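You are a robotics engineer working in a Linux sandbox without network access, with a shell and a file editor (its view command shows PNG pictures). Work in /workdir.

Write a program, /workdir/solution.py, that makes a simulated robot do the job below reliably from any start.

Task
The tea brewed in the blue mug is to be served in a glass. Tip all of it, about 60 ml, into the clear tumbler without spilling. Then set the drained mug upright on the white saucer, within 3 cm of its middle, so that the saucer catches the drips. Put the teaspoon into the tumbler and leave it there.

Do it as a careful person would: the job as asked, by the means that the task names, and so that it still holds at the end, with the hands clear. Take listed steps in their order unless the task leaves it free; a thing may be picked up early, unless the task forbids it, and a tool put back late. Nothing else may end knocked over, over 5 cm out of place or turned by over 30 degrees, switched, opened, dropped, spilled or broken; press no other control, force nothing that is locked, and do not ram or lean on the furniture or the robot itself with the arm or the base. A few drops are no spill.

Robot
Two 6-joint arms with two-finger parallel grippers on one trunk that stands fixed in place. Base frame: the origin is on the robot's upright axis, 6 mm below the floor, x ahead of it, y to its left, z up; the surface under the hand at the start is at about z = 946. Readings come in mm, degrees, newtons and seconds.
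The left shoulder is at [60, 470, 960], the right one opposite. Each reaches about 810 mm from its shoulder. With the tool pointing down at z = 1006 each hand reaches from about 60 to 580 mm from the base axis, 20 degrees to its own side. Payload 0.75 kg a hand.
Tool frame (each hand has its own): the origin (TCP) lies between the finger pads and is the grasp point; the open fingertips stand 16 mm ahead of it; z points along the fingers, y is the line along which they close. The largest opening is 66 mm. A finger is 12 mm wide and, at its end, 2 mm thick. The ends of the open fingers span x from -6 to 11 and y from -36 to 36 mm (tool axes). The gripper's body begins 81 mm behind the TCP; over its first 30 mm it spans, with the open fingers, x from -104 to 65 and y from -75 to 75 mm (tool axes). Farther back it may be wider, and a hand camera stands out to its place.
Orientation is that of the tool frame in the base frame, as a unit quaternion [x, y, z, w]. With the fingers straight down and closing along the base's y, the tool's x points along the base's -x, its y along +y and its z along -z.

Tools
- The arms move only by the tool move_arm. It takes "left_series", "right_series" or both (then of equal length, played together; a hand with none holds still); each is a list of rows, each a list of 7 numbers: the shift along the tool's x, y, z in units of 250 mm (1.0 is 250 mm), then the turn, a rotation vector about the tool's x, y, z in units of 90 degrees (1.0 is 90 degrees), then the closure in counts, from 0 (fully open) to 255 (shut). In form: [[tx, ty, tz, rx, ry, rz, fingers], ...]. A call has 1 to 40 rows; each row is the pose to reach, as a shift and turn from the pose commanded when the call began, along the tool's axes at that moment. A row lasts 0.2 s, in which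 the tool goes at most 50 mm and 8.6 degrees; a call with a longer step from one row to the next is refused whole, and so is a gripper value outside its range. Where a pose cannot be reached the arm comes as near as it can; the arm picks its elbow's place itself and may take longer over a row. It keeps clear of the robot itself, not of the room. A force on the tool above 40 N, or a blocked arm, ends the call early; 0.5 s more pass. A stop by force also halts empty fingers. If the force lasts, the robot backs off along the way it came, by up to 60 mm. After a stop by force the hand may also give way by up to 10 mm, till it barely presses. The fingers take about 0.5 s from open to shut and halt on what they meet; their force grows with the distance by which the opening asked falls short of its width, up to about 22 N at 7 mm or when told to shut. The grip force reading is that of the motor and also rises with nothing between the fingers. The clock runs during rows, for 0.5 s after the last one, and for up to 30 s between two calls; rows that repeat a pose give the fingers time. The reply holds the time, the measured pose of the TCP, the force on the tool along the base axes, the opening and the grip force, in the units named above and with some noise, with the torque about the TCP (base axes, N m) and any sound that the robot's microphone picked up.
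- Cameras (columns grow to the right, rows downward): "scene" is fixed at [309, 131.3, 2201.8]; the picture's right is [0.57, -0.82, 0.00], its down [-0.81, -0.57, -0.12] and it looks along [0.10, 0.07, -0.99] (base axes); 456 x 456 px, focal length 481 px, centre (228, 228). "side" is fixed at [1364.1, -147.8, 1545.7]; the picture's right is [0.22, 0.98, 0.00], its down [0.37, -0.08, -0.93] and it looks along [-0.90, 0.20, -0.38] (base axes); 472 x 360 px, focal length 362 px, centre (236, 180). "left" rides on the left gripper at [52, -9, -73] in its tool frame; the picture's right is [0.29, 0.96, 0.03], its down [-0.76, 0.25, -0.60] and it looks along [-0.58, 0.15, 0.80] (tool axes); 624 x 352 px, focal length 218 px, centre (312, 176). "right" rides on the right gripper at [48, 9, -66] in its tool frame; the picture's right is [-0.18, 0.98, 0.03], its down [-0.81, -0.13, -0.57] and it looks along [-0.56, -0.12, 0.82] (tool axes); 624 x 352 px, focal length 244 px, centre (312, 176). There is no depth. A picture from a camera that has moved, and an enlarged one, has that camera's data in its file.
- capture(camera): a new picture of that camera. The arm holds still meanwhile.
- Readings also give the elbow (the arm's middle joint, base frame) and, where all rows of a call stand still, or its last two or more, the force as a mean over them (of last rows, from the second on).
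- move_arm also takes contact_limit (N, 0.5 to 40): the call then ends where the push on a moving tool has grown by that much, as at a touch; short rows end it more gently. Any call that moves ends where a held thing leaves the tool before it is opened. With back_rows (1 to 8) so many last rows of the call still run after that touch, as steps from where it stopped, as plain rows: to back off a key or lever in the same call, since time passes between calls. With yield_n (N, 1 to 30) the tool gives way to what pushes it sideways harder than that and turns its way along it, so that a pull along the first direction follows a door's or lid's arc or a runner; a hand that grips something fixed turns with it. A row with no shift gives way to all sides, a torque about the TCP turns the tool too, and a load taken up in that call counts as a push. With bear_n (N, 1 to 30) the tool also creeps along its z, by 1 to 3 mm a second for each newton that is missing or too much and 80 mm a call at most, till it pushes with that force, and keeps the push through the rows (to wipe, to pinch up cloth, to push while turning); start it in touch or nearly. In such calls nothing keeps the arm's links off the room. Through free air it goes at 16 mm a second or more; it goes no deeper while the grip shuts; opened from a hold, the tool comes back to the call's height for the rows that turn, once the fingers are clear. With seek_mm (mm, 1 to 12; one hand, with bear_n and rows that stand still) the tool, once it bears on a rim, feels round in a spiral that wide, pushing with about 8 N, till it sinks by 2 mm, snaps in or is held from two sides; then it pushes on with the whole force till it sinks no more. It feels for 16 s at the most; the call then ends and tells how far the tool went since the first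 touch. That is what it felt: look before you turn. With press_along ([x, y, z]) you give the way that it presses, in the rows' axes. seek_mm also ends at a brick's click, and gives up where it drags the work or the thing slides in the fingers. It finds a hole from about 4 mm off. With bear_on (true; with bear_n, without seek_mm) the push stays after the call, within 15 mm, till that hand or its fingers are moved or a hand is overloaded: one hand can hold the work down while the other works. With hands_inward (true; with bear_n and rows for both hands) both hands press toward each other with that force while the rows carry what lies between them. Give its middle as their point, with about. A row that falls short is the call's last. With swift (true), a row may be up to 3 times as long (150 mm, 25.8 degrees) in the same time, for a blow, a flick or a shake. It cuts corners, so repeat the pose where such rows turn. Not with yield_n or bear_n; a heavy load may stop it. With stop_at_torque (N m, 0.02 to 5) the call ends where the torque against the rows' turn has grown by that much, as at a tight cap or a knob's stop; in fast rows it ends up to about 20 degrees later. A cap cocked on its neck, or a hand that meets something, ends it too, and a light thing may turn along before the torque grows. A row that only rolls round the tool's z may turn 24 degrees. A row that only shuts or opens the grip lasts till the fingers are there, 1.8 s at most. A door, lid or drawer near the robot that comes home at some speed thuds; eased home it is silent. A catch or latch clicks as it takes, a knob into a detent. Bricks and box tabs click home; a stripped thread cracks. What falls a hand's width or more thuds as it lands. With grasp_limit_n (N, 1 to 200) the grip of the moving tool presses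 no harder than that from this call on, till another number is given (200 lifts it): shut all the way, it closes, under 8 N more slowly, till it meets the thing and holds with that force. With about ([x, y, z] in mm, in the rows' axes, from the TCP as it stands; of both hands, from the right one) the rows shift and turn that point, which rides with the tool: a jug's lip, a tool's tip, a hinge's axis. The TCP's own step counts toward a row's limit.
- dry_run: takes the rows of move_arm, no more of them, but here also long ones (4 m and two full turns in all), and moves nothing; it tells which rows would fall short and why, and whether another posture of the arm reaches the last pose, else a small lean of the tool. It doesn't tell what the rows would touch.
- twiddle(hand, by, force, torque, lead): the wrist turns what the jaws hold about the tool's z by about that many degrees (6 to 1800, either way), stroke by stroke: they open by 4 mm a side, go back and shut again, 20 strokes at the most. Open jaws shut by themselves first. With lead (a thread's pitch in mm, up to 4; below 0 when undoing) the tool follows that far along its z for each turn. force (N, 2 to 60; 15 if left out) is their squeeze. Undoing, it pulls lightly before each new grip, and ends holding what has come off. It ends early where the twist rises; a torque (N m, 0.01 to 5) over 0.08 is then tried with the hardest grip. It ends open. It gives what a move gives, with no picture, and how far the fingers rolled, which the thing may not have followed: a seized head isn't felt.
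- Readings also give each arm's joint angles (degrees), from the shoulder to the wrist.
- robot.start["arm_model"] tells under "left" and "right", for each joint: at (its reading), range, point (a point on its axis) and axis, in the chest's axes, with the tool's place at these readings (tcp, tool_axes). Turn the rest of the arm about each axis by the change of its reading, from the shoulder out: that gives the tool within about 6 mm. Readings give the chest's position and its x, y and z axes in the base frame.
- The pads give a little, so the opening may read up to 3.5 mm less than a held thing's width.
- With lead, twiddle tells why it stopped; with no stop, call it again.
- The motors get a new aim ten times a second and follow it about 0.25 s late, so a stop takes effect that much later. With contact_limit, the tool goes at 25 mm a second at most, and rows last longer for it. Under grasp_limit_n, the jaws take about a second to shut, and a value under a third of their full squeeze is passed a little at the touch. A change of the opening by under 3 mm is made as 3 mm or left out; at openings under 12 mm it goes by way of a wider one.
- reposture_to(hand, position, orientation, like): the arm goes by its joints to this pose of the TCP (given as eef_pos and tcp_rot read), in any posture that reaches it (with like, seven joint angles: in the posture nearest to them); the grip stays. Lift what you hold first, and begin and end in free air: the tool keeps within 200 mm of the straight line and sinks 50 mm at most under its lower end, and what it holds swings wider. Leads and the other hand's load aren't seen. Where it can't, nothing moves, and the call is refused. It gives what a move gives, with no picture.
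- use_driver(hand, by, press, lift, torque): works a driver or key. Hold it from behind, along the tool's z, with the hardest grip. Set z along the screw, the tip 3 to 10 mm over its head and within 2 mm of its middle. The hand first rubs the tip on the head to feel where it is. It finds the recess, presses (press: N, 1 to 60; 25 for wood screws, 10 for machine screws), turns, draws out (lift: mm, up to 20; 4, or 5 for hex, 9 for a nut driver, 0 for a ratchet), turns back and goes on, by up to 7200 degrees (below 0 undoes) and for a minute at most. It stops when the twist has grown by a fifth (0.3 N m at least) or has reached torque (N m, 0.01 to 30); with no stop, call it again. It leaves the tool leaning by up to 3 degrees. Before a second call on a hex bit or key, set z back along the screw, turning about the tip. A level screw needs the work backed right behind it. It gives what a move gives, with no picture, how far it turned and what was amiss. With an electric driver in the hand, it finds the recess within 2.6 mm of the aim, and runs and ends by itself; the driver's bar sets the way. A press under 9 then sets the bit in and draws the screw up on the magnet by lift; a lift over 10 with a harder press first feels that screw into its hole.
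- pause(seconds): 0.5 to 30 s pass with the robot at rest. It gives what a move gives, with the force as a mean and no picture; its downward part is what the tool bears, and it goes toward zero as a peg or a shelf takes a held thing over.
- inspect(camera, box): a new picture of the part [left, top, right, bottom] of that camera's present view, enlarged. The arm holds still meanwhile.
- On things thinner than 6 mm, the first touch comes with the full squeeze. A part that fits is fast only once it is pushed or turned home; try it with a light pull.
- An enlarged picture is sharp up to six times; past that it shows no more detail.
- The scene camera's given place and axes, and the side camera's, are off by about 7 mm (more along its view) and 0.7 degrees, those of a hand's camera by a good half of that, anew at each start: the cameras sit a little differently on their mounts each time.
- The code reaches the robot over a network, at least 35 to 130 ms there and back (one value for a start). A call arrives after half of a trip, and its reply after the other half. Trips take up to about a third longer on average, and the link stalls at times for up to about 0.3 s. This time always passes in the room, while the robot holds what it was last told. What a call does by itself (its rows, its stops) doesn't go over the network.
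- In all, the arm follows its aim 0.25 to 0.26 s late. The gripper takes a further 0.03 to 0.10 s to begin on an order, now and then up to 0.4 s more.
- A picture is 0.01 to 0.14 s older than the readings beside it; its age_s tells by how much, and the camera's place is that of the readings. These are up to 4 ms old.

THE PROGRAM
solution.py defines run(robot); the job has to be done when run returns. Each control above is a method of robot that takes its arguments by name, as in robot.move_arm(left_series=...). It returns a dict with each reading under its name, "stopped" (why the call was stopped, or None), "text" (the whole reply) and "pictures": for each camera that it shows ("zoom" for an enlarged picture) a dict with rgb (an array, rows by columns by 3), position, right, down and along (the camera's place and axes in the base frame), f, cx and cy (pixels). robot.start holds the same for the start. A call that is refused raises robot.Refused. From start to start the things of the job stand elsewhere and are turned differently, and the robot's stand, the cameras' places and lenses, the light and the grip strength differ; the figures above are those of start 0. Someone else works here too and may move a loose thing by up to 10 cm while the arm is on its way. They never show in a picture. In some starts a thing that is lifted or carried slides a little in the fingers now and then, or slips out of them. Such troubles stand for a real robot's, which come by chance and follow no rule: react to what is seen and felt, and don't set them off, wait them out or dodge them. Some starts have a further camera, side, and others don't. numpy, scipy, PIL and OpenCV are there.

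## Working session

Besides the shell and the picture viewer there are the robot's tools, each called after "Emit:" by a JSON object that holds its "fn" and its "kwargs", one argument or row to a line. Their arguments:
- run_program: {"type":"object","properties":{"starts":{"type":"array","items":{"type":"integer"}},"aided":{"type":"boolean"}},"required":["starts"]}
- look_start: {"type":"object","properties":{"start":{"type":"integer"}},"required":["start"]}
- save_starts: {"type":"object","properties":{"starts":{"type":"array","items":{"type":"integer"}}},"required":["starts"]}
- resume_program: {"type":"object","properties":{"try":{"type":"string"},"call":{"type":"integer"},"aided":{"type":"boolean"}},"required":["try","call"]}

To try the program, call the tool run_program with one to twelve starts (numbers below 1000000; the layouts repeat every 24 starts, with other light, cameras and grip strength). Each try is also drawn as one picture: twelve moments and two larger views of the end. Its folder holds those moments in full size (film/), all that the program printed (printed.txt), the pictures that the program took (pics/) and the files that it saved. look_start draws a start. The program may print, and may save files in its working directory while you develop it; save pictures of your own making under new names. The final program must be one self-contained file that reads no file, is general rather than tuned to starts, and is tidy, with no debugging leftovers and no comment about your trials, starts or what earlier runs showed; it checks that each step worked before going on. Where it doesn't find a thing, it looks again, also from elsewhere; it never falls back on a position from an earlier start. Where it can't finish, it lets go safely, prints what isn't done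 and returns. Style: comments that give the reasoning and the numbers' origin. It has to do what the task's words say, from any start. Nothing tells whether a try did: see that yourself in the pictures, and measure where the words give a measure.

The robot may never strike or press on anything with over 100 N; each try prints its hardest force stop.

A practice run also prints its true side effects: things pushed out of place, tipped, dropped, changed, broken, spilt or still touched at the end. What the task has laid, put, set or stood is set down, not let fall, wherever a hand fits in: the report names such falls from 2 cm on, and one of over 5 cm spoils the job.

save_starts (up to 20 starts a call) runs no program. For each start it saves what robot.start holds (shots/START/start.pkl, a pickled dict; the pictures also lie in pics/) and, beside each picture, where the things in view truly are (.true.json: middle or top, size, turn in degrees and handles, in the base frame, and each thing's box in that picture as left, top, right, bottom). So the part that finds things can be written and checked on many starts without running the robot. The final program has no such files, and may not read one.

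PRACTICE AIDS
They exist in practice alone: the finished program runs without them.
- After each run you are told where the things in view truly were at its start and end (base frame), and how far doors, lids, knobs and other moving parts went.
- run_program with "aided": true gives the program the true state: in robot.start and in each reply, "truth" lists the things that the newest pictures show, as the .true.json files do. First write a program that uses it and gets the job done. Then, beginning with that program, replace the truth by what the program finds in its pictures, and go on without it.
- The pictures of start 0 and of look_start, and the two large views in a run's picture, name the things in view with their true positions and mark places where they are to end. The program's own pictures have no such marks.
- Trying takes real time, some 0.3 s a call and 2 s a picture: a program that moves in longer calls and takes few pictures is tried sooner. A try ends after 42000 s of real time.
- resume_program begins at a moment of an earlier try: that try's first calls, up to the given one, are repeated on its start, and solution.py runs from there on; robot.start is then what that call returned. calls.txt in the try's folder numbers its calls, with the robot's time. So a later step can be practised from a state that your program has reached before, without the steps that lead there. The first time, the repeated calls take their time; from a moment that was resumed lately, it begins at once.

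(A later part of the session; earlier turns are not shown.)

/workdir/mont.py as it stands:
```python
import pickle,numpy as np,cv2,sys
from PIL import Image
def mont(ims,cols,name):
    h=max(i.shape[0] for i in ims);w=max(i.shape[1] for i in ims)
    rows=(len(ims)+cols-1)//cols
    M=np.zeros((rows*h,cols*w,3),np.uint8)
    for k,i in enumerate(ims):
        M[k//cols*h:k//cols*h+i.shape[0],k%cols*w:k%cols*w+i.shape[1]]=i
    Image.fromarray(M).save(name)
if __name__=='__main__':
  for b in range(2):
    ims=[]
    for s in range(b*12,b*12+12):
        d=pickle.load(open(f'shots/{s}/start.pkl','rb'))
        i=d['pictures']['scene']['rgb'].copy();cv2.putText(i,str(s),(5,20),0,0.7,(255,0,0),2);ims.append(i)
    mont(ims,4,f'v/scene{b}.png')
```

View /workdir/v/a.png

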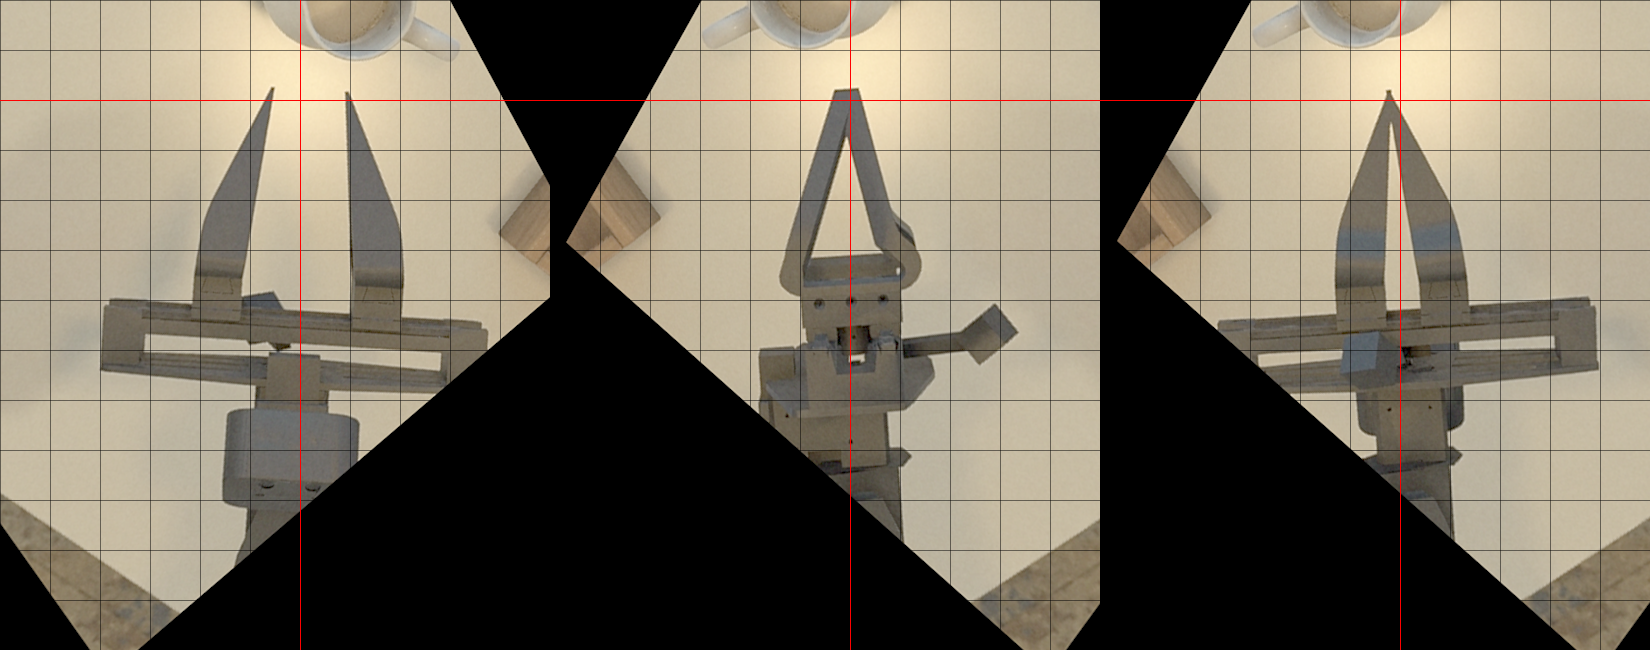

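```bash
cd /workdir
cat > solution.py <<'E'
import numpy as np, pickle
def proj(p,X):
    d=np.array(X)-p['position']; z=d@p['along']
    return p['cx']+p['f']*(d@p['right'])/z, p['cy']+p['f']*(d@p['down'])/z, z
def run(robot):
    s=robot.start
    T={t['name']:t for t in s['truth']}
    out={'truth':T}
    for n in ('blue mug','tumbler','saucer','teaspoon'):
        u,v,z=proj(s['pictures']['scene'],T[n]['centre'])
        h=110*s['pictures']['scene']['f']/z
        out[n]=robot.inspect(camera='scene',box=[int(u-h),int(v-h),int(u+h),int(v+h)])['pictures']['zoom']
    pickle.dump(out,open('z.pkl','wb'))
E
```

```text
(no output)
```

Emit:
{"fn": "run_program", "kwargs": {
  "starts": [1,4,7,9,13,14,17,18,19,20,22,28],
  "aided": true
}}

```text
start 1: the program ran to its end; ended at 0 s after 4 calls; force stops 0; side effects: none; picture: runs/008_start1/film.png
truly, at the start (base frame, mm): blue mug middle [544.0, -25.0, 979.0], turned -78.0 degrees; tumbler middle [537.0, 158.0, 978.0], turned 82.0 degrees; saucer middle [358.0, -39.0, 942.0], turned 72.0 degrees; teaspoon middle [517.0, 267.0, 939.0], turned -131.0 degrees; bamboo trivet middle [412.0, -430.0, 936.0], turned -69.0 degrees; milk jug middle [601.0, 636.0, 982.0], turned 132.0 degrees
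truly, at the end (base frame, mm): blue mug middle [544.0, -25.0, 979.0], turned -78.0 degrees; tumbler middle [537.0, 158.0, 978.0], turned 82.0 degrees; saucer middle [358.0, -39.0, 942.0], turned 72.0 degrees; teaspoon middle [517.0, 267.0, 939.0], turned -131.0 degrees; bamboo trivet middle [412.0, -430.0, 936.0], turned -69.0 degrees; milk jug middle [601.0, 636.0, 982.0], turned 132.0 degrees

start 4: the program ran to its end; ended at 0 s after 4 calls; force stops 0; side effects: none; picture: runs/008_start4/film.png
truly, at the start (base frame, mm): blue mug middle [671.0, 583.0, 994.0], turned -58.0 degrees; tumbler middle [492.0, 705.0, 993.0], turned 11.0 degrees; saucer middle [569.0, 471.0, 957.0], turned 127.0 degrees; teaspoon middle [343.0, 845.0, 954.0], turned -82.0 degrees
truly, at the end (base frame, mm): blue mug middle [671.0, 583.0, 994.0], turned -58.0 degrees; tumbler middle [492.0, 705.0, 993.0], turned 11.0 degrees; saucer middle [569.0, 471.0, 957.0], turned 127.0 degrees; teaspoon middle [343.0, 845.0, 954.0], turned -82.0 degrees

start 7: the program ran to its end; ended at 0 s after 4 calls; force stops 0; side effects: none; picture: runs/008_start7/film.png
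truly, at the start (base frame, mm): blue mug middle [613.0, -10.0, 980.0], turned -94.0 degrees; tumbler middle [477.0, 93.0, 979.0], turned 96.0 degrees; saucer middle [490.0, -40.0, 943.0], turned -17.0 degrees; teaspoon middle [518.0, 240.0, 940.0], turned 141.0 degrees; bamboo trivet middle [469.0, -358.0, 937.0], turned -118.0 degrees
truly, at the end (base frame, mm): blue mug middle [613.0, -10.0, 980.0], turned -94.0 degrees; tumbler middle [477.0, 93.0, 979.0], turned 96.0 degrees; saucer middle [490.0, -40.0, 943.0], turned -17.0 degrees; teaspoon middle [518.0, 240.0, 940.0], turned 141.0 degrees; bamboo trivet middle [469.0, -358.0, 937.0], turned -118.0 degrees

start 9: the program ran to its end; ended at 0 s after 4 calls; force stops 0; side effects: none; picture: runs/008_start9/film.png
truly, at the start (base frame, mm): blue mug middle [663.0, -91.0, 980.0], turned -77.0 degrees; tumbler middle [515.0, 117.0, 979.0], turned 51.0 degrees; saucer middle [454.0, -138.0, 943.0], turned 112.0 degrees; teaspoon middle [490.0, 289.0, 940.0], turned 136.0 degrees; bamboo trivet middle [514.0, -480.0, 937.0], turned -75.0 degrees; milk jug middle [610.0, 585.0, 983.0], turned 152.0 degrees
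truly, at the end (base frame, mm): blue mug middle [663.0, -91.0, 980.0], turned -77.0 degrees; tumbler middle [515.0, 117.0, 979.0], turned 51.0 degrees; saucer middle [454.0, -138.0, 943.0], turned 112.0 degrees; teaspoon middle [490.0, 289.0, 940.0], turned 136.0 degrees; bamboo trivet middle [514.0, -480.0, 937.0], turned -75.0 degrees; milk jug middle [610.0, 585.0, 983.0], turned 152.0 degrees

start 13: the program ran to its end; ended at 0 s after 4 calls; force stops 0; side effects: none; picture: runs/008_start13/film.png
truly, at the start (base frame, mm): blue mug middle [617.0, -346.0, 982.0], turned -97.0 degrees; tumbler middle [678.0, -191.0, 980.0], turned -60.0 degrees; saucer middle [462.0, -226.0, 944.0], turned -97.0 degrees; teaspoon middle [552.0, 56.0, 941.0], turned -120.0 degrees; bamboo trivet middle [467.0, -626.0, 938.0], turned -149.0 degrees; milk jug middle [650.0, 323.0, 984.0], turned 101.0 degrees
truly, at the end (base frame, mm): blue mug middle [617.0, -346.0, 982.0], turned -97.0 degrees; tumbler middle [678.0, -191.0, 980.0], turned -60.0 degrees; saucer middle [462.0, -226.0, 944.0], turned -97.0 degrees; teaspoon middle [552.0, 56.0, 941.0], turned -120.0 degrees; bamboo trivet middle [467.0, -626.0, 938.0], turned -149.0 degrees; milk jug middle [650.0, 323.0, 984.0], turned 101.0 degrees

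start 14: the program ran to its end; ended at 0 s after 4 calls; force stops 0; side effects: none; picture: runs/008_start14/film.png
truly, at the start (base frame, mm): blue mug middle [613.0, 249.0, 994.0], turned -80.0 degrees; tumbler middle [640.0, 437.0, 993.0], turned -108.0 degrees; saucer middle [468.0, 30.0, 957.0], turned 11.0 degrees; teaspoon middle [423.0, 515.0, 954.0], turned 69.0 degrees; bamboo trivet middle [491.0, -192.0, 950.0], turned -62.0 degrees
truly, at the end (base frame, mm): blue mug middle [613.0, 249.0, 994.0], turned -80.0 degrees; tumbler middle [640.0, 437.0, 993.0], turned -108.0 degrees; saucer middle [468.0, 30.0, 957.0], turned 11.0 degrees; teaspoon middle [423.0, 515.0, 954.0], turned 69.0 degrees; bamboo trivet middle [491.0, -192.0, 950.0], turned -62.0 degrees

start 17: the program ran to its end; ended at 0 s after 4 calls; force stops 0; side effects: none; picture: runs/008_start17/film.png
truly, at the start (base frame, mm): blue mug middle [706.0, 288.0, 989.0], turned -72.0 degrees; tumbler middle [547.0, 444.0, 987.0], turned 8.0 degrees; saucer middle [441.0, 61.0, 951.0], turned 118.0 degrees; teaspoon middle [388.0, 432.0, 948.0], turned -63.0 degrees
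truly, at the end (base frame, mm): blue mug middle [706.0, 288.0, 989.0], turned -72.0 degrees; tumbler middle [547.0, 444.0, 987.0], turned 8.0 degrees; saucer middle [441.0, 61.0, 951.0], turned 118.0 degrees; teaspoon middle [388.0, 432.0, 948.0], turned -63.0 degrees

start 18: the program ran to its end; ended at 0 s after 4 calls; force stops 0; side effects: none; picture: runs/008_start18/film.png
truly, at the start (base frame, mm): blue mug middle [670.0, 111.0, 994.0], turned -97.0 degrees; tumbler middle [603.0, 386.0, 992.0], turned 102.0 degrees; saucer middle [412.0, 142.0, 956.0], turned -95.0 degrees; teaspoon middle [602.0, 484.0, 953.0], turned 32.0 degrees; bamboo trivet middle [494.0, -260.0, 951.0], turned -50.0 degrees
truly, at the end (base frame, mm): blue mug middle [670.0, 111.0, 994.0], turned -97.0 degrees; tumbler middle [603.0, 386.0, 992.0], turned 102.0 degrees; saucer middle [412.0, 142.0, 956.0], turned -95.0 degrees; teaspoon middle [602.0, 484.0, 953.0], turned 32.0 degrees; bamboo trivet middle [494.0, -260.0, 951.0], turned -50.0 degrees

start 19: the program ran to its end; ended at 0 s after 4 calls; force stops 0; side effects: none; picture: runs/008_start19/film.png
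truly, at the start (base frame, mm): blue mug middle [648.0, -266.0, 997.0], turned -79.0 degrees; tumbler middle [616.0, -145.0, 995.0], turned 137.0 degrees; saucer middle [402.0, -190.0, 959.0], turned -166.0 degrees; teaspoon middle [450.0, 116.0, 956.0], turned 72.0 degrees; bamboo trivet middle [459.0, -552.0, 953.0], turned -93.0 degrees
truly, at the end (base frame, mm): blue mug middle [648.0, -266.0, 997.0], turned -79.0 degrees; tumbler middle [616.0, -145.0, 995.0], turned 137.0 degrees; saucer middle [402.0, -190.0, 959.0], turned -166.0 degrees; teaspoon middle [450.0, 116.0, 956.0], turned 72.0 degrees; bamboo trivet middle [459.0, -552.0, 953.0], turned -93.0 degrees

start 20: the program ran to its end; ended at 0 s after 4 calls; force stops 0; side effects: none; picture: runs/008_start20/film.png
truly, at the start (base frame, mm): blue mug middle [710.0, -170.0, 996.0], turned -91.0 degrees; tumbler middle [586.0, 66.0, 995.0], turned 12.0 degrees; saucer middle [538.0, -181.0, 959.0], turned 162.0 degrees; teaspoon middle [445.0, 119.0, 956.0], turned -15.0 degrees; bamboo trivet middle [470.0, -477.0, 953.0], turned -100.0 degrees; milk jug middle [614.0, 542.0, 999.0], turned 76.0 degrees; sugar bowl lid middle [723.0, 479.0, 1025.0], turned -138.0 degrees
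truly, at the end (base frame, mm): blue mug middle [710.0, -170.0, 996.0], turned -91.0 degrees; tumbler middle [586.0, 66.0, 995.0], turned 12.0 degrees; saucer middle [538.0, -181.0, 959.0], turned 162.0 degrees; teaspoon middle [445.0, 119.0, 956.0], turned -15.0 degrees; bamboo trivet middle [470.0, -477.0, 953.0], turned -100.0 degrees; milk jug middle [614.0, 542.0, 999.0], turned 76.0 degrees; sugar bowl lid middle [723.0, 479.0, 1025.0], turned -138.0 degrees

start 22: the program ran to its end; ended at 0 s after 4 calls; force stops 0; side effects: none; picture: runs/008_start22/film.png
truly, at the start (base frame, mm): blue mug middle [636.0, -425.0, 993.0], turned -95.0 degrees; tumbler middle [446.0, -96.0, 991.0], turned -149.0 degrees; saucer middle [405.0, -470.0, 955.0], turned -147.0 degrees; teaspoon middle [342.0, -77.0, 952.0], turned -124.0 degrees; bamboo trivet middle [469.0, -697.0, 949.0], turned -98.0 degrees; milk jug middle [621.0, 315.0, 995.0], turned 136.0 degrees
truly, at the end (base frame, mm): blue mug middle [636.0, -425.0, 993.0], turned -95.0 degrees; tumbler middle [446.0, -96.0, 991.0], turned -149.0 degrees; saucer middle [405.0, -470.0, 955.0], turned -147.0 degrees; teaspoon middle [342.0, -77.0, 952.0], turned -124.0 degrees; bamboo trivet middle [469.0, -697.0, 949.0], turned -98.0 degrees; milk jug middle [621.0, 315.0, 995.0], turned 136.0 degrees

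start 28: the program ran to its end; ended at 0 s after 4 calls; force stops 0; side effects: none; picture: runs/008_start28/film.png
truly, at the start (base frame, mm): blue mug middle [671.0, 583.0, 994.0], turned -58.0 degrees; tumbler middle [492.0, 705.0, 993.0], turned 11.0 degrees; saucer middle [569.0, 471.0, 957.0], turned 127.0 degrees; teaspoon middle [343.0, 845.0, 954.0], turned -82.0 degrees
truly, at the end (base frame, mm): blue mug middle [671.0, 583.0, 994.0], turned -58.0 degrees; tumbler middle [492.0, 705.0, 993.0], turned 11.0 degrees; saucer middle [569.0, 471.0, 957.0], turned 127.0 degrees; teaspoon middle [343.0, 845.0, 954.0], turned -82.0 degrees
```

```bash
cd /workdir; python3 -c "
import pickle,glob,cv2
from mont import mont
ims=[]
for f in sorted(glob.glob('runs/008*/z.pkl')):
    o=pickle.load(open(f,'rb'))
    ims+=[cv2.resize(o[n]['rgb'][30:-30,30:-30],(200,200),interpolation=cv2.INTER_AREA) for n in ('blue mug','tumbler','saucer','teaspoon')]
mont(ims,8,'v/a.png')"
```

```text
(no output)
```

View /workdir/v/a.png

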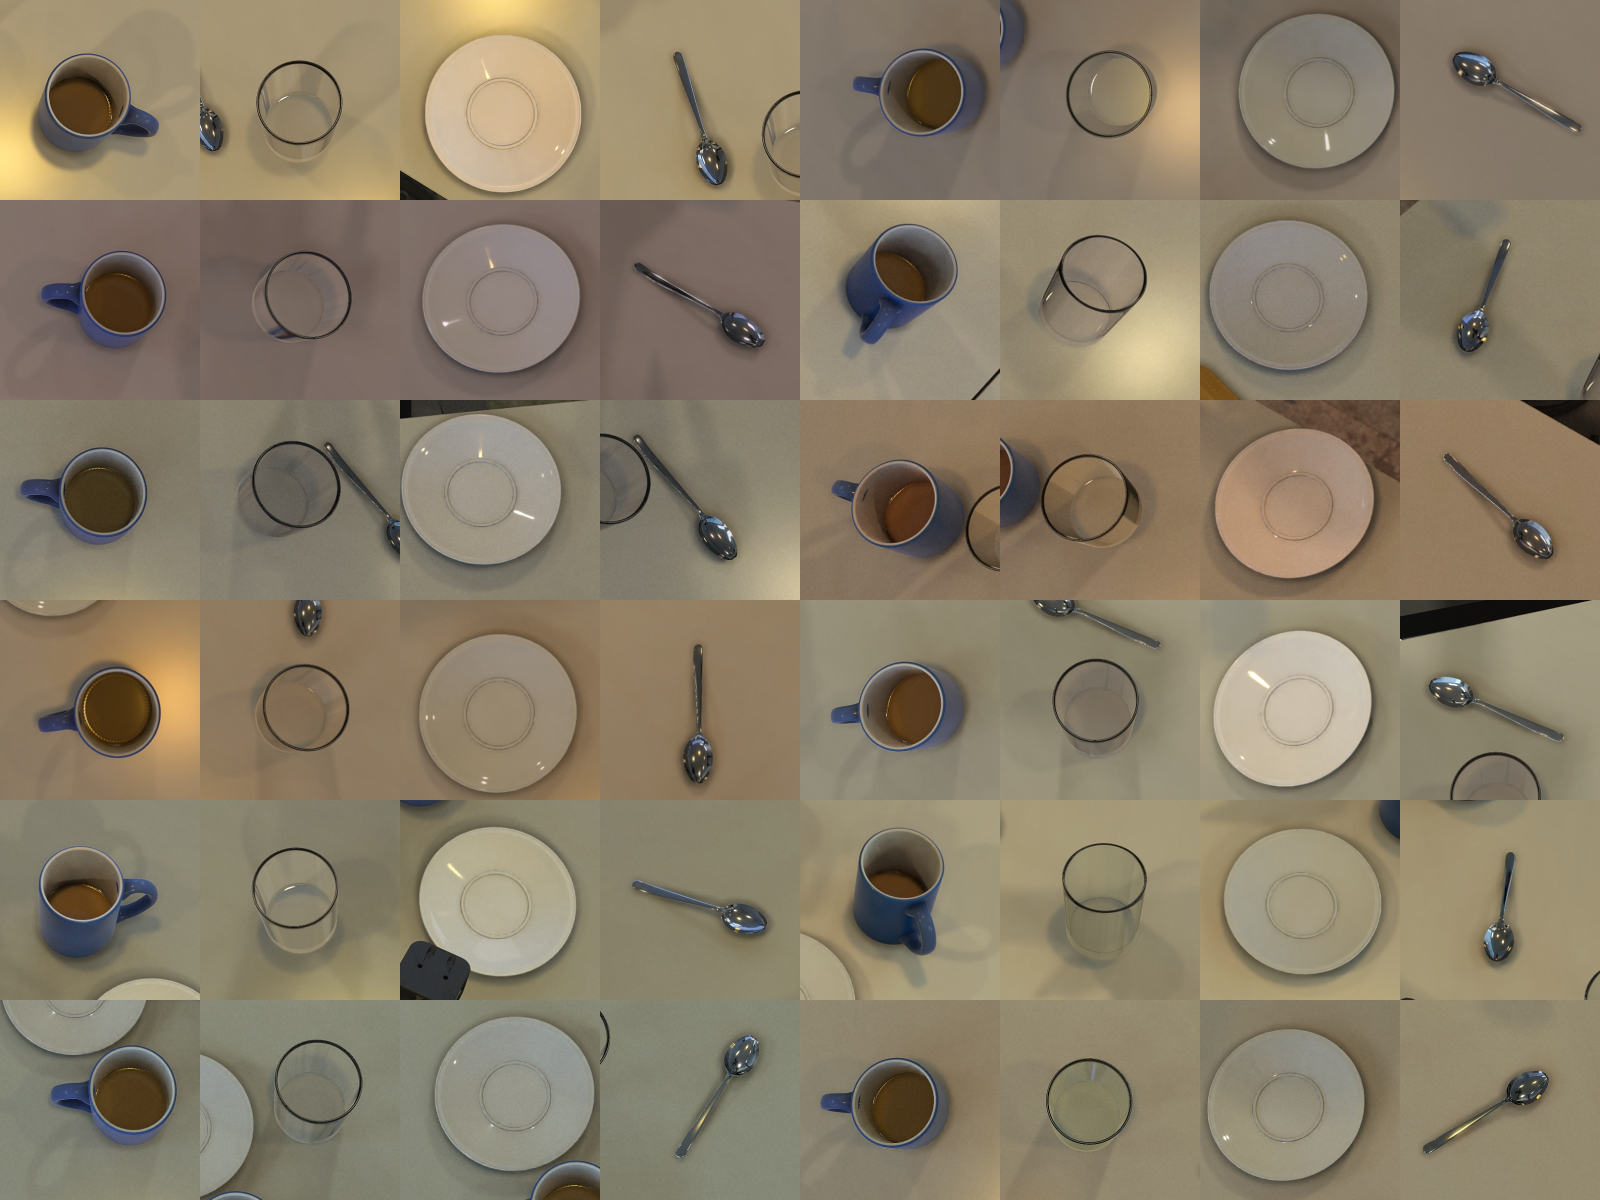

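```bash
cd /workdir && mkdir -p src && cat > src/p1_base.py <<'E'
"""Serve the tea: tip the blue mug into the tumbler, stand it on the saucer, put the spoon in the glass.

The overhead camera defines the world: each thing is found there by fitting its outline.
The arms' readings are several degrees off, so each arm keeps an estimate of its own errors,
which every look at a known thing improves. The mug is wider than the jaws and is taken as a
person would take it, with one finger through the handle. Moves are planned on a model of the
arm; where no single grip does a step, the thing is first set down in a better place.

Lengths are in mm and angles in degrees. A pose is a 4 x 4 matrix in the base frame.
"""
import itertools

import cv2
import numpy as np
from scipy.spatial.transform import Rotation

# ---------------------------------------------------------------- the things
# Measured on enlarged pictures. Each thing's frame has its origin on the table under its axis;
# x points to the mug's handle and to the spoon's bowl.
MUG_R, MUG_H = 39.0, 95.0
# Middle line of the handle as (distance from the axis, height), and its half thickness and width.
HANDLE = np.array([(41, 75), (46, 80), (54, 82), (64, 77.5), (71, 68), (73.2, 58), (71, 44),
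                   (64, 31), (54, 21), (42, 16)], float)
HANDLE_HALF = (4.2, 7.0)
GLASS_R, GLASS_H, GLASS_FLOOR = 39.0, 92.0, 12.0
SAUCER_R, SAUCER_H, SAUCER_FLOOR = 74.0, 19.0, 8.0
# The spoon from the handle's end to the bowl's tip: (x, half width, height of its edge).
SPOON = np.array([(-70, 0.5, 3), (-69, 2.8, 3), (-66, 4.2, 3), (-55, 4.4, 2.5), (-40, 4.1, 4.5),
                  (-20, 3.2, 7), (0, 2.4, 10), (14, 2.2, 13), (21, 3, 13.5), (24, 7, 12.5),
                  (29, 11.2, 12), (36, 13.8, 11.5), (44, 14.4, 11), (52, 13, 10.5), (60, 10, 10),
                  (66, 6.2, 9.5), (69, 3, 9), (70, 0.5, 9)], float)
SPOON_HALF = 70.0

# ---------------------------------------------------------------- the gripper
OPENING = 66.0      # widest opening, from the robot's data
TIP = 16.0          # the fingertips stand this far ahead of the TCP, likewise

UP = np.array([0.0, 0.0, 1.0])


class Trouble(Exception):
    """A step did not work; the text says what was seen or felt."""


# ---------------------------------------------------------------- geometry
def unit(v):
    return v / np.maximum(np.linalg.norm(v, axis=-1, keepdims=True), 1e-9)


def wrap(angle):
    return (angle + 180.0) % 360.0 - 180.0


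def heading(angle):
    """Level unit vector(s) at that angle from x."""
    a = np.radians(angle)
    return np.stack([np.cos(a), np.sin(a), np.zeros_like(a)], -1)


def bearing(v):
    return np.degrees(np.arctan2(v[..., 1], v[..., 0]))


def shift(x=0.0, y=0.0, z=0.0):
    pose = np.eye(4)
    pose[:3, 3] = x, y, z
    return pose


def turn(axis, angle):
    """Pose(s) turned about axis 'x', 'y' or 'z'."""
    a = np.radians(angle)
    i, j = {'x': (1, 2), 'y': (2, 0), 'z': (0, 1)}[axis]
    pose = np.zeros(np.shape(a) + (4, 4)) + np.eye(4)
    pose[..., i, i] = pose[..., j, j] = np.cos(a)
    pose[..., j, i] = np.sin(a)
    pose[..., i, j] = -np.sin(a)
    return pose


def standing(place, yaw=0.0):
    return shift(*place) @ turn('z', yaw)


def apply(pose, points):
    return points @ np.swapaxes(pose[..., :3, :3], -1, -2) + pose[..., None, :3, 3]


def nudged(pose, twist):
    """The pose shifted by twist[:3] and turned about its own origin by twist[3:] (base axes)."""
    out = pose.copy()
    out[:3, 3] += twist[:3]
    out[:3, :3] = Rotation.from_rotvec(twist[3:], degrees=True).as_matrix() @ pose[:3, :3]
    return out


def twist_between(a, b):
    """The twist for which nudged(a, twist) is b."""
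    spin = Rotation.from_matrix(b[:3, :3] @ a[:3, :3].T).as_rotvec(degrees=True)
    return np.concatenate([b[:3, 3] - a[:3, 3], spin])


def tilt_of(pose):
    return np.degrees(np.arccos(np.clip(pose[..., 2, 2], -1, 1)))


def apart(a, b):
    """Level distance between two poses."""
    return float(np.linalg.norm(a[:2, 3] - b[:2, 3]))


def sampled(poses, step, swing):
    """Straight moves through the poses, cut into steps of at most `step` mm and `swing` degrees."""
    out = [poses[0][None]]
    for a, b in zip(poses, poses[1:]):
        twist = twist_between(a, b)
        n = int(max(np.linalg.norm(twist[:3]) / step, np.linalg.norm(twist[3:]) / swing)) + 1
        parts = np.arange(1, n + 1)[:, None] / n * twist
        leg = np.tile(a, (n, 1, 1))
        leg[:, :3, 3] += parts[:, :3]
        leg[:, :3, :3] = Rotation.from_rotvec(parts[:, 3:], degrees=True).as_matrix() @ a[:3, :3]
        out.append(leg)
    return np.concatenate(out)


def resampled(line, n):
    """n points evenly spread along a polyline."""
    run = np.concatenate([[0], np.cumsum(np.linalg.norm(np.diff(line, axis=0), axis=1))])
    return np.stack([np.interp(np.linspace(0, run[-1], n), run, c) for c in line.T], 1)


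inv = np.linalg.inv


E
cat > src/p2_vision.py <<'E'
# ---------------------------------------------------------------- outlines
# An outline function takes the camera's place in the thing's frame. It returns points on the
# edges seen from there, and for each the direction across the edge (square to the line of
# sight) in which the thing's shade (see View.shade) falls.
def across(points, tangents, eye, outward):
    normals = unit(np.cross(tangents, points - eye))
    return normals * np.where(np.sum(normals * outward, 1) < 0, -1, 1)[:, None]


def ring(radius, height, eye, n=60):
    out = heading(np.arange(n) * 360.0 / n)
    points = radius * out + height * UP
    return points, across(points, np.cross(UP, out), eye, out)


def joined(parts):
    return tuple(np.concatenate(column) for column in zip(*parts))


def handle_line(n):
    return np.insert(resampled(HANDLE, n), 1, 0.0, axis=1)


def mug_outline(eye):
    parts = []
    # The rim is rounded by 2 mm and the foot by 5 mm; each bounds the mug on its own side only.
    for height, fillet, side in ((MUG_H - 2, 2.0, 1), (5.0, 5.0, -1)):
        points, normals = ring(MUG_R - fillet, height, eye)
        seen = side * normals[:, 2] > 0
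        parts.append(((points + fillet * normals)[seen], normals[seen]))
    if unit(eye - MUG_H * UP)[2] > 0.3:
        # From above, the blue glaze ends against the white inside.
        points, normals = ring(MUG_R - 1.8, MUG_H, eye)
        parts.append((points, -normals))
    away = np.hypot(eye[0], eye[1])
    if away > MUG_R + 1:
        n = int(3 + 22 * away / np.linalg.norm(eye - MUG_H / 2 * UP))
        for side in (-1, 1):
            out = heading(bearing(eye) + side * np.degrees(np.arccos(MUG_R / away)))
            parts.append((MUG_R * out + np.linspace(8, MUG_H - 4, n)[:, None] * UP, np.tile(out, (n, 1))))
    points, normals = joined(parts)

    # Where handle and body overlap in the picture, blue meets blue and there is no edge.
    line = handle_line(30)
    gaps = np.linalg.norm(np.cross(unit(points - eye)[:, None], line - eye), axis=2)
    free = gaps.min(1) > HANDLE_HALF[1] + 2
    parts = [(points[free], normals[free])]
    tangents = unit(np.gradient(line, axis=0))
    wide = np.array([0.0, 1.0, 0.0])
    thick = np.cross(tangents, wide)
    for side in (-1, 1):
        normals = side * unit(np.cross(tangents, line - eye))
        a, b = HANDLE_HALF[0] * np.sum(normals * thick, 1), HANDLE_HALF[1] * normals[:, 1]
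        bulge = HANDLE_HALF[0] * a[:, None] * thick + HANDLE_HALF[1] * b[:, None] * wide
        points = line + bulge / np.hypot(a, b)[:, None]
        sight = unit(points - eye)
        probe = points[:, None] + np.arange(-120, 120, 4.0)[:, None] * sight[:, None]
        on_body = ((np.hypot(probe[..., 0], probe[..., 1]) < MUG_R + 2)
                   & (np.abs(probe[..., 2] - MUG_H / 2) < MUG_H / 2 + 2)).any(1)
        beside = unit(points + 2 * normals - eye)
        on_handle = np.linalg.norm(np.cross(beside[:, None], line - eye), axis=2).min(1) < 5.5
        parts.append((points[~on_body & ~on_handle], normals[~on_body & ~on_handle]))
    return joined(parts)


def glass_outline(eye):
    """Clear glass shows only its rim, as a dark ring 2.4 mm wide."""
    points, normals = ring(GLASS_R - 2.4, GLASS_H - 1, eye)
    return joined([ring(GLASS_R, GLASS_H - 1, eye), (points, -normals)])


def saucer_outline(eye):
    return ring(SAUCER_R, SAUCER_H, eye, 120)


def spoon_outline(eye):
    parts = []
    for side in (-1, 1):
        points = resampled(SPOON * (1, side, 1), 55)
        tangents = np.gradient(points, axis=0)
        parts.append((points, across(points, tangents, eye, side * np.cross(UP, tangents))))
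    return joined(parts)


def finger_corners(side, opening, length):
    """Corners of one finger's end and of its section `length` mm behind it, in the tool frame.

    A finger is a wedge. Per mm from its end it widens by 0.3 mm to each side, its back rises by
    0.43 mm (for 55 mm) and its inner face recedes by 0.08 mm, as measured on enlarged pictures.
    """
    corners = []
    for s in (0.0, length):
        half = FP[0] + FP[1] * s
        inner, outer = opening / 2 + FP[2] + FP[3] * s, opening / 2 + FP[4] + FP[5] * min(s, 58.0)
        corners += [(FP[6] + x, side * y, FP[7] - s)
                    for x, y in ((half, inner), (half, outer), (-half, outer), (-half, inner))]
    return np.array(corners)


FP = [4.7, 0.3, 0.0, 0.08, 1.2, 0.43, 2.0, 16.0]


def fingers_outline(opening):
    """Outline function for the fingers' last 42 mm, where their edges are straight."""
    edges = [(i, i + 4, 20) for i in range(4)] + [(0, 3, 6), (1, 2, 6)]

    def outline(eye):
        parts = []
        for side in (-1, 1):
            corners = finger_corners(side, opening, 42.0)
            # Nearly shut, the two fingers show as one wedge.
            solid = corners if opening > 15 else np.concatenate([corners, corners * (1, -1, 1)])
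            for i, j, n in edges:
                normal = unit(np.cross(corners[j] - corners[i], corners[i] - eye))
                rest = (solid - corners[i]) @ normal
                if rest.max() < 0.05 or rest.min() > -0.05:
                    points = corners[i] + np.linspace(0.08, 0.92, n)[:, None] * (corners[j] - corners[i])
                    parts.append((points, np.tile(-np.sign(rest.sum()) * normal, (n, 1))))
        return joined(parts)
    return outline


# For each thing: its outline, the shade in which it stands out, and the least step of that
# shade that counts as an edge (white china on a pale table gives very little).
LOOKS = {'mug': (mug_outline, 'blue', 0.10), 'glass': (glass_outline, 'dark', 0.10),
         'saucer': (saucer_outline, 'pale', 0.025), 'spoon': (spoon_outline, 'dark', 0.08)}


class Fit:
    """A fitted pose, its information matrix (for twists as in nudged), the share of the outline
    that lies in free view, and the share of that part on which an edge was found."""

    def __init__(self, pose, information, in_view, support):
        self.pose, self.information, self.in_view, self.support = pose, information, in_view, support


class View:
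    """A picture with its camera; `hidden` marks the pixels that the robot itself covers."""

    def __init__(self, rgb, pose, f, centre):
        self.rgb, self.pose, self.f, self.centre = np.asarray(rgb), pose, f, np.asarray(centre, float)
        self.hidden = np.zeros(self.rgb.shape[:2], np.uint8)

    @classmethod
    def of(cls, picture):
        pose = shift(*picture['position'])
        axes = np.stack([picture[k] for k in ('right', 'down', 'along')], 1)
        pose[:3, :3] = Rotation.from_matrix(axes).as_matrix()
        # The given centre counts from the picture's corner, array indices from a pixel's middle.
        return cls(picture['rgb'], pose, picture['f'], (picture['cx'] - 0.5, picture['cy'] - 0.5))

    def local(self, points):
        return (points - self.pose[:3, 3]) @ self.pose[:3, :3]

    def project(self, points):
        p = self.local(points)
        return self.centre + self.f * p[..., :2] / np.maximum(p[..., 2:], 1.0)

    def ray(self, pixel):
        return self.pose[:3, :3] @ np.append((pixel - self.centre) / self.f, 1.0)

    def at_height(self, pixel, z):
        ray = self.ray(pixel)
        return self.pose[:3, 3] + ray * (z - self.pose[2, 3]) / ray[2]

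    def from_above(self, low, high, z, grain):
        """The same rays as a camera looking straight down would see them, `grain` mm a pixel at
        height z. In it a level shape looks the same wherever it lies."""
        eye = self.pose[:3, 3]
        x, y = np.meshgrid(np.arange(low[0], high[0], grain), np.arange(high[1], low[1], -grain))
        pixels = self.project(np.stack([x, y, np.full_like(x, z)], -1)).astype(np.float32)
        rgb = cv2.remap(self.rgb, pixels, None, cv2.INTER_LINEAR, borderMode=cv2.BORDER_REPLICATE)
        view = View(rgb, shift(*eye) @ turn('x', 180), (eye[2] - z) / grain,
                    ((eye[0] - low[0]) / grain, (high[1] - eye[1]) / grain))
        view.hidden = cv2.remap(self.hidden, pixels, None, cv2.INTER_NEAREST, borderValue=1)
        return view

    def shade(self, kind):
        """Logarithms make steps independent of brightness and colour cast; 12 tames the grain."""
        r, g, b = np.moveaxis(np.log(self.rgb.astype(np.float32) + 12), 2, 0)
        if kind == 'blue':
            # Cut off at the table's level, so that the brown tea makes no edge of its own.
            return np.maximum(b - (r + g) / 2, -0.3)
        return {'dark': -(r + g) / 2, 'pale': b, 'brown': r - b}[kind]

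    def shows(self, pixels, border=3):
        h, w = self.hidden.shape
        u, v = np.round(np.clip(pixels, 0, (w - 1, h - 1))).astype(int).T
        inside = (u >= border) & (u < w - border) & (v >= border) & (v < h - border)
        return inside & (self.hidden[v, u] == 0)

    def trace(self, outline, pose):
        """The outline at that pose: points in space, their pixels, and normals in the picture."""
        points, normals = outline((inv(pose) @ self.pose)[:3, 3])
        points, normals = apply(pose, points), normals @ pose[:3, :3].T
        pixels = self.project(points)
        return points, pixels, unit(self.project(points + 0.1 * normals) - pixels)

    def slopes(self, kind, step, blur):
        """Direction in which the shade falls at each pixel: of length 1 at edges, near 0 elsewhere.
        Soft changes, such as a lamp's glare, are taken out first."""
        shade = self.shade(kind)
        shade = cv2.GaussianBlur(shade, (0, 0), blur) - cv2.GaussianBlur(shade, (0, 0), 4 * blur)
        dv, du = np.gradient(shade)
        weight = (self.hidden == 0) / np.sqrt(du ** 2 + dv ** 2 + (0.4 * step / blur) ** 2)
        return np.dstack([-du * weight, -dv * weight]).astype(np.float32)

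    def search(self, look, poses, reach, blur, count=1):
        """Slide the outline at each pose over the picture, by up to `reach` pixels each way.
        Returns the best places as (agreement from -1 to 1, pose), best first."""
        outline, kind, step = look
        stride = max(1, int(blur))
        reach = np.broadcast_to(np.asarray(reach, int) // stride * stride, 2)
        size = np.array(self.hidden.shape[::-1])
        field = np.pad(self.slopes(kind, step, blur), [(2 * reach[1],) * 2, (2 * reach[0],) * 2, (0, 0)])
        du, dv = np.ascontiguousarray(np.moveaxis(field, 2, 0))
        best = which = None
        for k, pose in enumerate(poses):
            _, pixels, normals = self.trace(outline, pose)
            score = np.zeros(2 * reach[::-1] // stride + 1, np.float32)
            for (u, v), (a, b) in zip(np.round(pixels).astype(int) + reach, normals.astype(np.float32)):
                if 0 <= u < size[0] + 2 * reach[0] and 0 <= v < size[1] + 2 * reach[1]:
                    window = np.s_[v:v + 2 * reach[1] + 1:stride, u:u + 2 * reach[0] + 1:stride]
                    score += a * du[window] + b * dv[window]
            score /= len(pixels)
            if best is None:
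                best, which = score, np.zeros(score.shape, int)
            which[score > best] = k
            best = np.maximum(best, score)
        found = []
        for _ in range(count):
            v, u = np.unravel_index(np.argmax(best), best.shape)
            pose = poses[which[v, u]]
            depth = self.local(self.trace(outline, pose)[0])[:, 2].mean()
            move = self.pose[:3, :2] @ (np.array([u, v]) * stride - reach) * depth / self.f
            found.append((float(best[v, u]), shift(*move) @ pose))
            cv2.circle(best, (int(u), int(v)), int(40 * self.f / depth / stride), -1.0, -1)
        return found

    def edges(self, shade, step, pixels, normals, reach):
        """Offset along each normal to the best edge within `reach` pixels, and whether there is one."""
        t = np.arange(-reach - 1.5, reach + 1.6, 0.5)
        at = (pixels[:, None] + t[:, None] * normals[:, None]).astype(np.float32)
        values = cv2.remap(shade, at, None, cv2.INTER_LINEAR, borderMode=cv2.BORDER_REPLICATE)
        fall, t = values[:, :-4] - values[:, 4:], t[2:-2]
        peak = (fall[:, 1:-1] >= fall[:, :-2]) & (fall[:, 1:-1] >= fall[:, 2:])
        # Of two like edges the nearer wins.
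        k = 1 + np.argmax(peak * fall[:, 1:-1] * (1 - 0.5 * (t[1:-1] / reach) ** 2), 1)
        rows = np.arange(len(k))
        a, b, c = fall[rows, k - 1], fall[rows, k], fall[rows, k + 1]
        offset = t[k] + np.clip(0.25 * (c - a) / np.maximum(2 * b - a - c, 1e-6), -0.25, 0.25)
        return offset, peak[rows, k - 1] & (b > 0.6 * step)

    def fit(self, look, guess, sigma, slack=4.0):
        """Draw the outline onto the picture's edges, from a guess within `slack` mm of them.
        sigma holds how far each part of the twist may plausibly be from the guess."""
        outline, kind, step = look
        shade = cv2.GaussianBlur(self.shade(kind), (0, 0), 0.9)
        prior = np.diag(np.asarray(sigma, float) ** -2)
        pose, information = guess, np.zeros((6, 6))
        for share in (1, 1, 0.7, 0.5, 0.35, 0.25, 0.25):
            points, pixels, normals = self.trace(outline, pose)
            free = self.shows(pixels)
            if free.sum() < 12:
                return Fit(guess, np.zeros((6, 6)), 0.0, 0.0)
            points, pixels, normals = points[free], pixels[free], normals[free]
            scale = self.f / self.local(points)[:, 2].mean()
            reach = max(2.5, share * slack * scale)
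            offset, found = self.edges(shade, step, pixels, normals, reach)
            pull = np.stack([np.sum((self.project(points + 0.1 * e) - pixels) * normals, 1) / 0.1
                             for e in np.eye(3)], 1)
            jacobian = np.hstack([pull, np.radians(np.cross(points - pose[:3, 3], pull))])
            # Neighbouring points err together, so a whole outline counts as about 20 measurements,
            # each as good as the model (0.3 mm) and the pixel grid allow.
            noise = np.hypot(0.3 * scale, 0.3)
            move = np.zeros(6)
            for _ in range(3):
                miss = (offset - jacobian @ move) / max(1.5 * noise, 0.3 * reach)
                weight = found / (1 + miss ** 2) ** 2 * 20 / len(free) / noise ** 2
                information = jacobian.T @ (weight[:, None] * jacobian)
                move = np.linalg.solve(information + prior,
                                       jacobian.T @ (weight * offset) - prior @ twist_between(guess, pose))
            pose = nudged(pose, move)
        close = found & (np.abs(offset - jacobian @ move) < 3 * noise)
        return Fit(pose, information, free.mean(), close.mean())


E
cat > devv.py <<'E'
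import pickle,glob,json,time,sys
from mont import mont
def load(*parts):
    g={};exec(compile(''.join(open(f).read() for p in parts for f in glob.glob(f'src/p{p}_*.py')),'cat','exec'),g);return g
def overlay(view,outline,pose,k=1,col=(255,0,0),im=None):
    import cv2,numpy as np
    if im is None:
        im=(255*(view.rgb/255.)**.75).astype('u1');im[view.hidden>0,1]+=30;im=cv2.resize(im,None,fx=k,fy=k,interpolation=cv2.INTER_CUBIC)
    for u,v in view.trace(outline,pose)[1]:
        if abs(u)<3000 and abs(v)<3000: cv2.circle(im,(int(round((u+.5)*k-.5)),int(round((v+.5)*k-.5))),1,col,-1)
    return im
NM={'mug':'blue mug','glass':'tumbler','saucer':'saucer','spoon':'teaspoon'}
def truth(s): return {t['name']:t for t in json.load(open(f'shots/{s}/pics/000_scene.true.json'))['things']}
def tpose(g,T,n):
    import numpy as np
    t=T[NM[n]];c=np.array(t['centre']);c[2]=t['foot_top_z'][0]
    if n=='mug': c-=19*g['heading'](t['yaw'])
    return g['standing'](c,t['yaw'])
E
cat > t1.py <<'E'
from devv import *
G=load(1,2);globals().update(G)
np.set_printoptions(suppress=True,precision=1,linewidth=200)
ims=[];sp=[]
for f in sorted(glob.glob('runs/008*/z.pkl')):
    o=pickle.load(open(f,'rb'));s=f[14:16]
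    for n in NM:
        v=View.of(o[NM[n]]);P=tpose(G,o['truth'],n)
        sc,g=v.search(LOOKS[n],[P@turn('z',a) for a in ((-10,0,10) if n in('mug','spoon') else (0,))],70,2.5)[0]
        F=v.fit(LOOKS[n],g,[10,10,30,.01,.01,10]);d=twist_between(P,F.pose)
        s+=' | %.2f %.2f %s %.0f'%(sc,F.support,d[:3].round().astype(int),d[5])
        if n=='mug': ims.append(overlay(v,LOOKS[n][0],F.pose)[70:-70,70:-70])
        if n=='spoon':
            x,y=np.meshgrid(np.arange(-79,79,.125),np.arange(-20,20,.125));z=np.interp(x,SPOON[:,0],SPOON[:,2])
            sp.append(cv2.remap(v.rgb,v.project(apply(F.pose,np.stack([x,y,z],-1).reshape(-1,3))).reshape(*x.shape,2).astype('f4'),None,cv2.INTER_LINEAR))
    print(s)
m=(np.mean(sp,0)*1.5).clip(0,255).astype('u1')
for x,h,_ in SPOON: cv2.circle(m,(int((x+79)*8),int((h+20)*8)),2,(255,0,0),-1)
mont([np.hstack([ims[i] for i in (0,3,5,8)]),m],1,'v/a.png')
E
python3 t1.py
```

```text
1/ | 0.83 0.84 [-9 -5  0] 1 | 0.96 0.96 [-16  -8  12] 0 | 1.00 1.00 [-10  -7   4] 7 | 0.84 0.77 [-15  -5  -5] 1
13 | 0.75 0.82 [-10  15  12] 0 | 0.82 0.96 [-9 17 25] -7 | 0.99 1.00 [-7 18 14] 18 | 0.46 0.75 [-11  14 -20] 0
14 | 0.77 0.70 [ 4 -4 20] -3 | 0.92 0.97 [ 2 -6 11] 6 | 1.00 1.00 [1 1 6] -4 | 0.49 0.46 [ 1 -2 -5] -1
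17 | 0.67 0.67 [-11 -10  14] -0 | 0.58 0.96 [ -8 -22  29] -16 | 0.98 1.00 [ -7 -11  21] -5 | 0.65 0.79 [-15  -4  -1] 1
18 | 0.56 0.74 [  2 -23  47] -1 | 0.48 0.98 [  1 -27  37] -1 | 0.61 1.00 [  2 -22  31] 3 | 0.71 0.77 [ -3 -21  15] 0
19 | 0.64 0.78 [ 6 -3  7] 0 | 0.63 0.89 [ 5  4 22] 10 | 0.99 1.00 [ 8  1 14] -1 | 0.66 0.69 [  1   0 -27] 0
20 | 0.56 0.75 [ 8 -5 25] 1 | 0.80 1.00 [11 -9 16] 7 | 0.99 1.00 [10 -5 10] 28 | 0.73 0.72 [11 -6 -3] 0
22 | 0.72 0.74 [ 6 -9  2] 0 | 0.76 0.97 [13 -8 17] 0 | 0.99 1.00 [10 -3  8] -23 | 0.67 0.64 [ 7 -8 -1] -0
28 | 0.80 0.81 [-2  3 -2] 0 | 0.85 0.96 [-10  -3  20] -0 | 0.89 0.96 [-6  3  8] 10 | 0.69 0.63 [-5 -1  2] 1
4/ | 0.66 0.80 [ 3 -2  0] -1 | 0.67 0.98 [  5 -19  23] -0 | 0.99 1.00 [ 2 -6  8] 27 | 0.79 0.55 [ 2 -1 -9] 0
7/ | 0.67 0.73 [-4 10  5] 1 | 0.42 0.97 [ 7  8 37] 2 | 0.84 1.00 [ 2 12 26] 17 | 0.54 0.85 [-7 19 -3] 0
9/ | 0.71 0.78 [  8 -15   6] -0 | 0.89 0.98 [ 14 -11  20] -5 | 0.99 1.00 [10 -9 13] 34 | 0.70 0.84 [  9  -8 -13] -1
```

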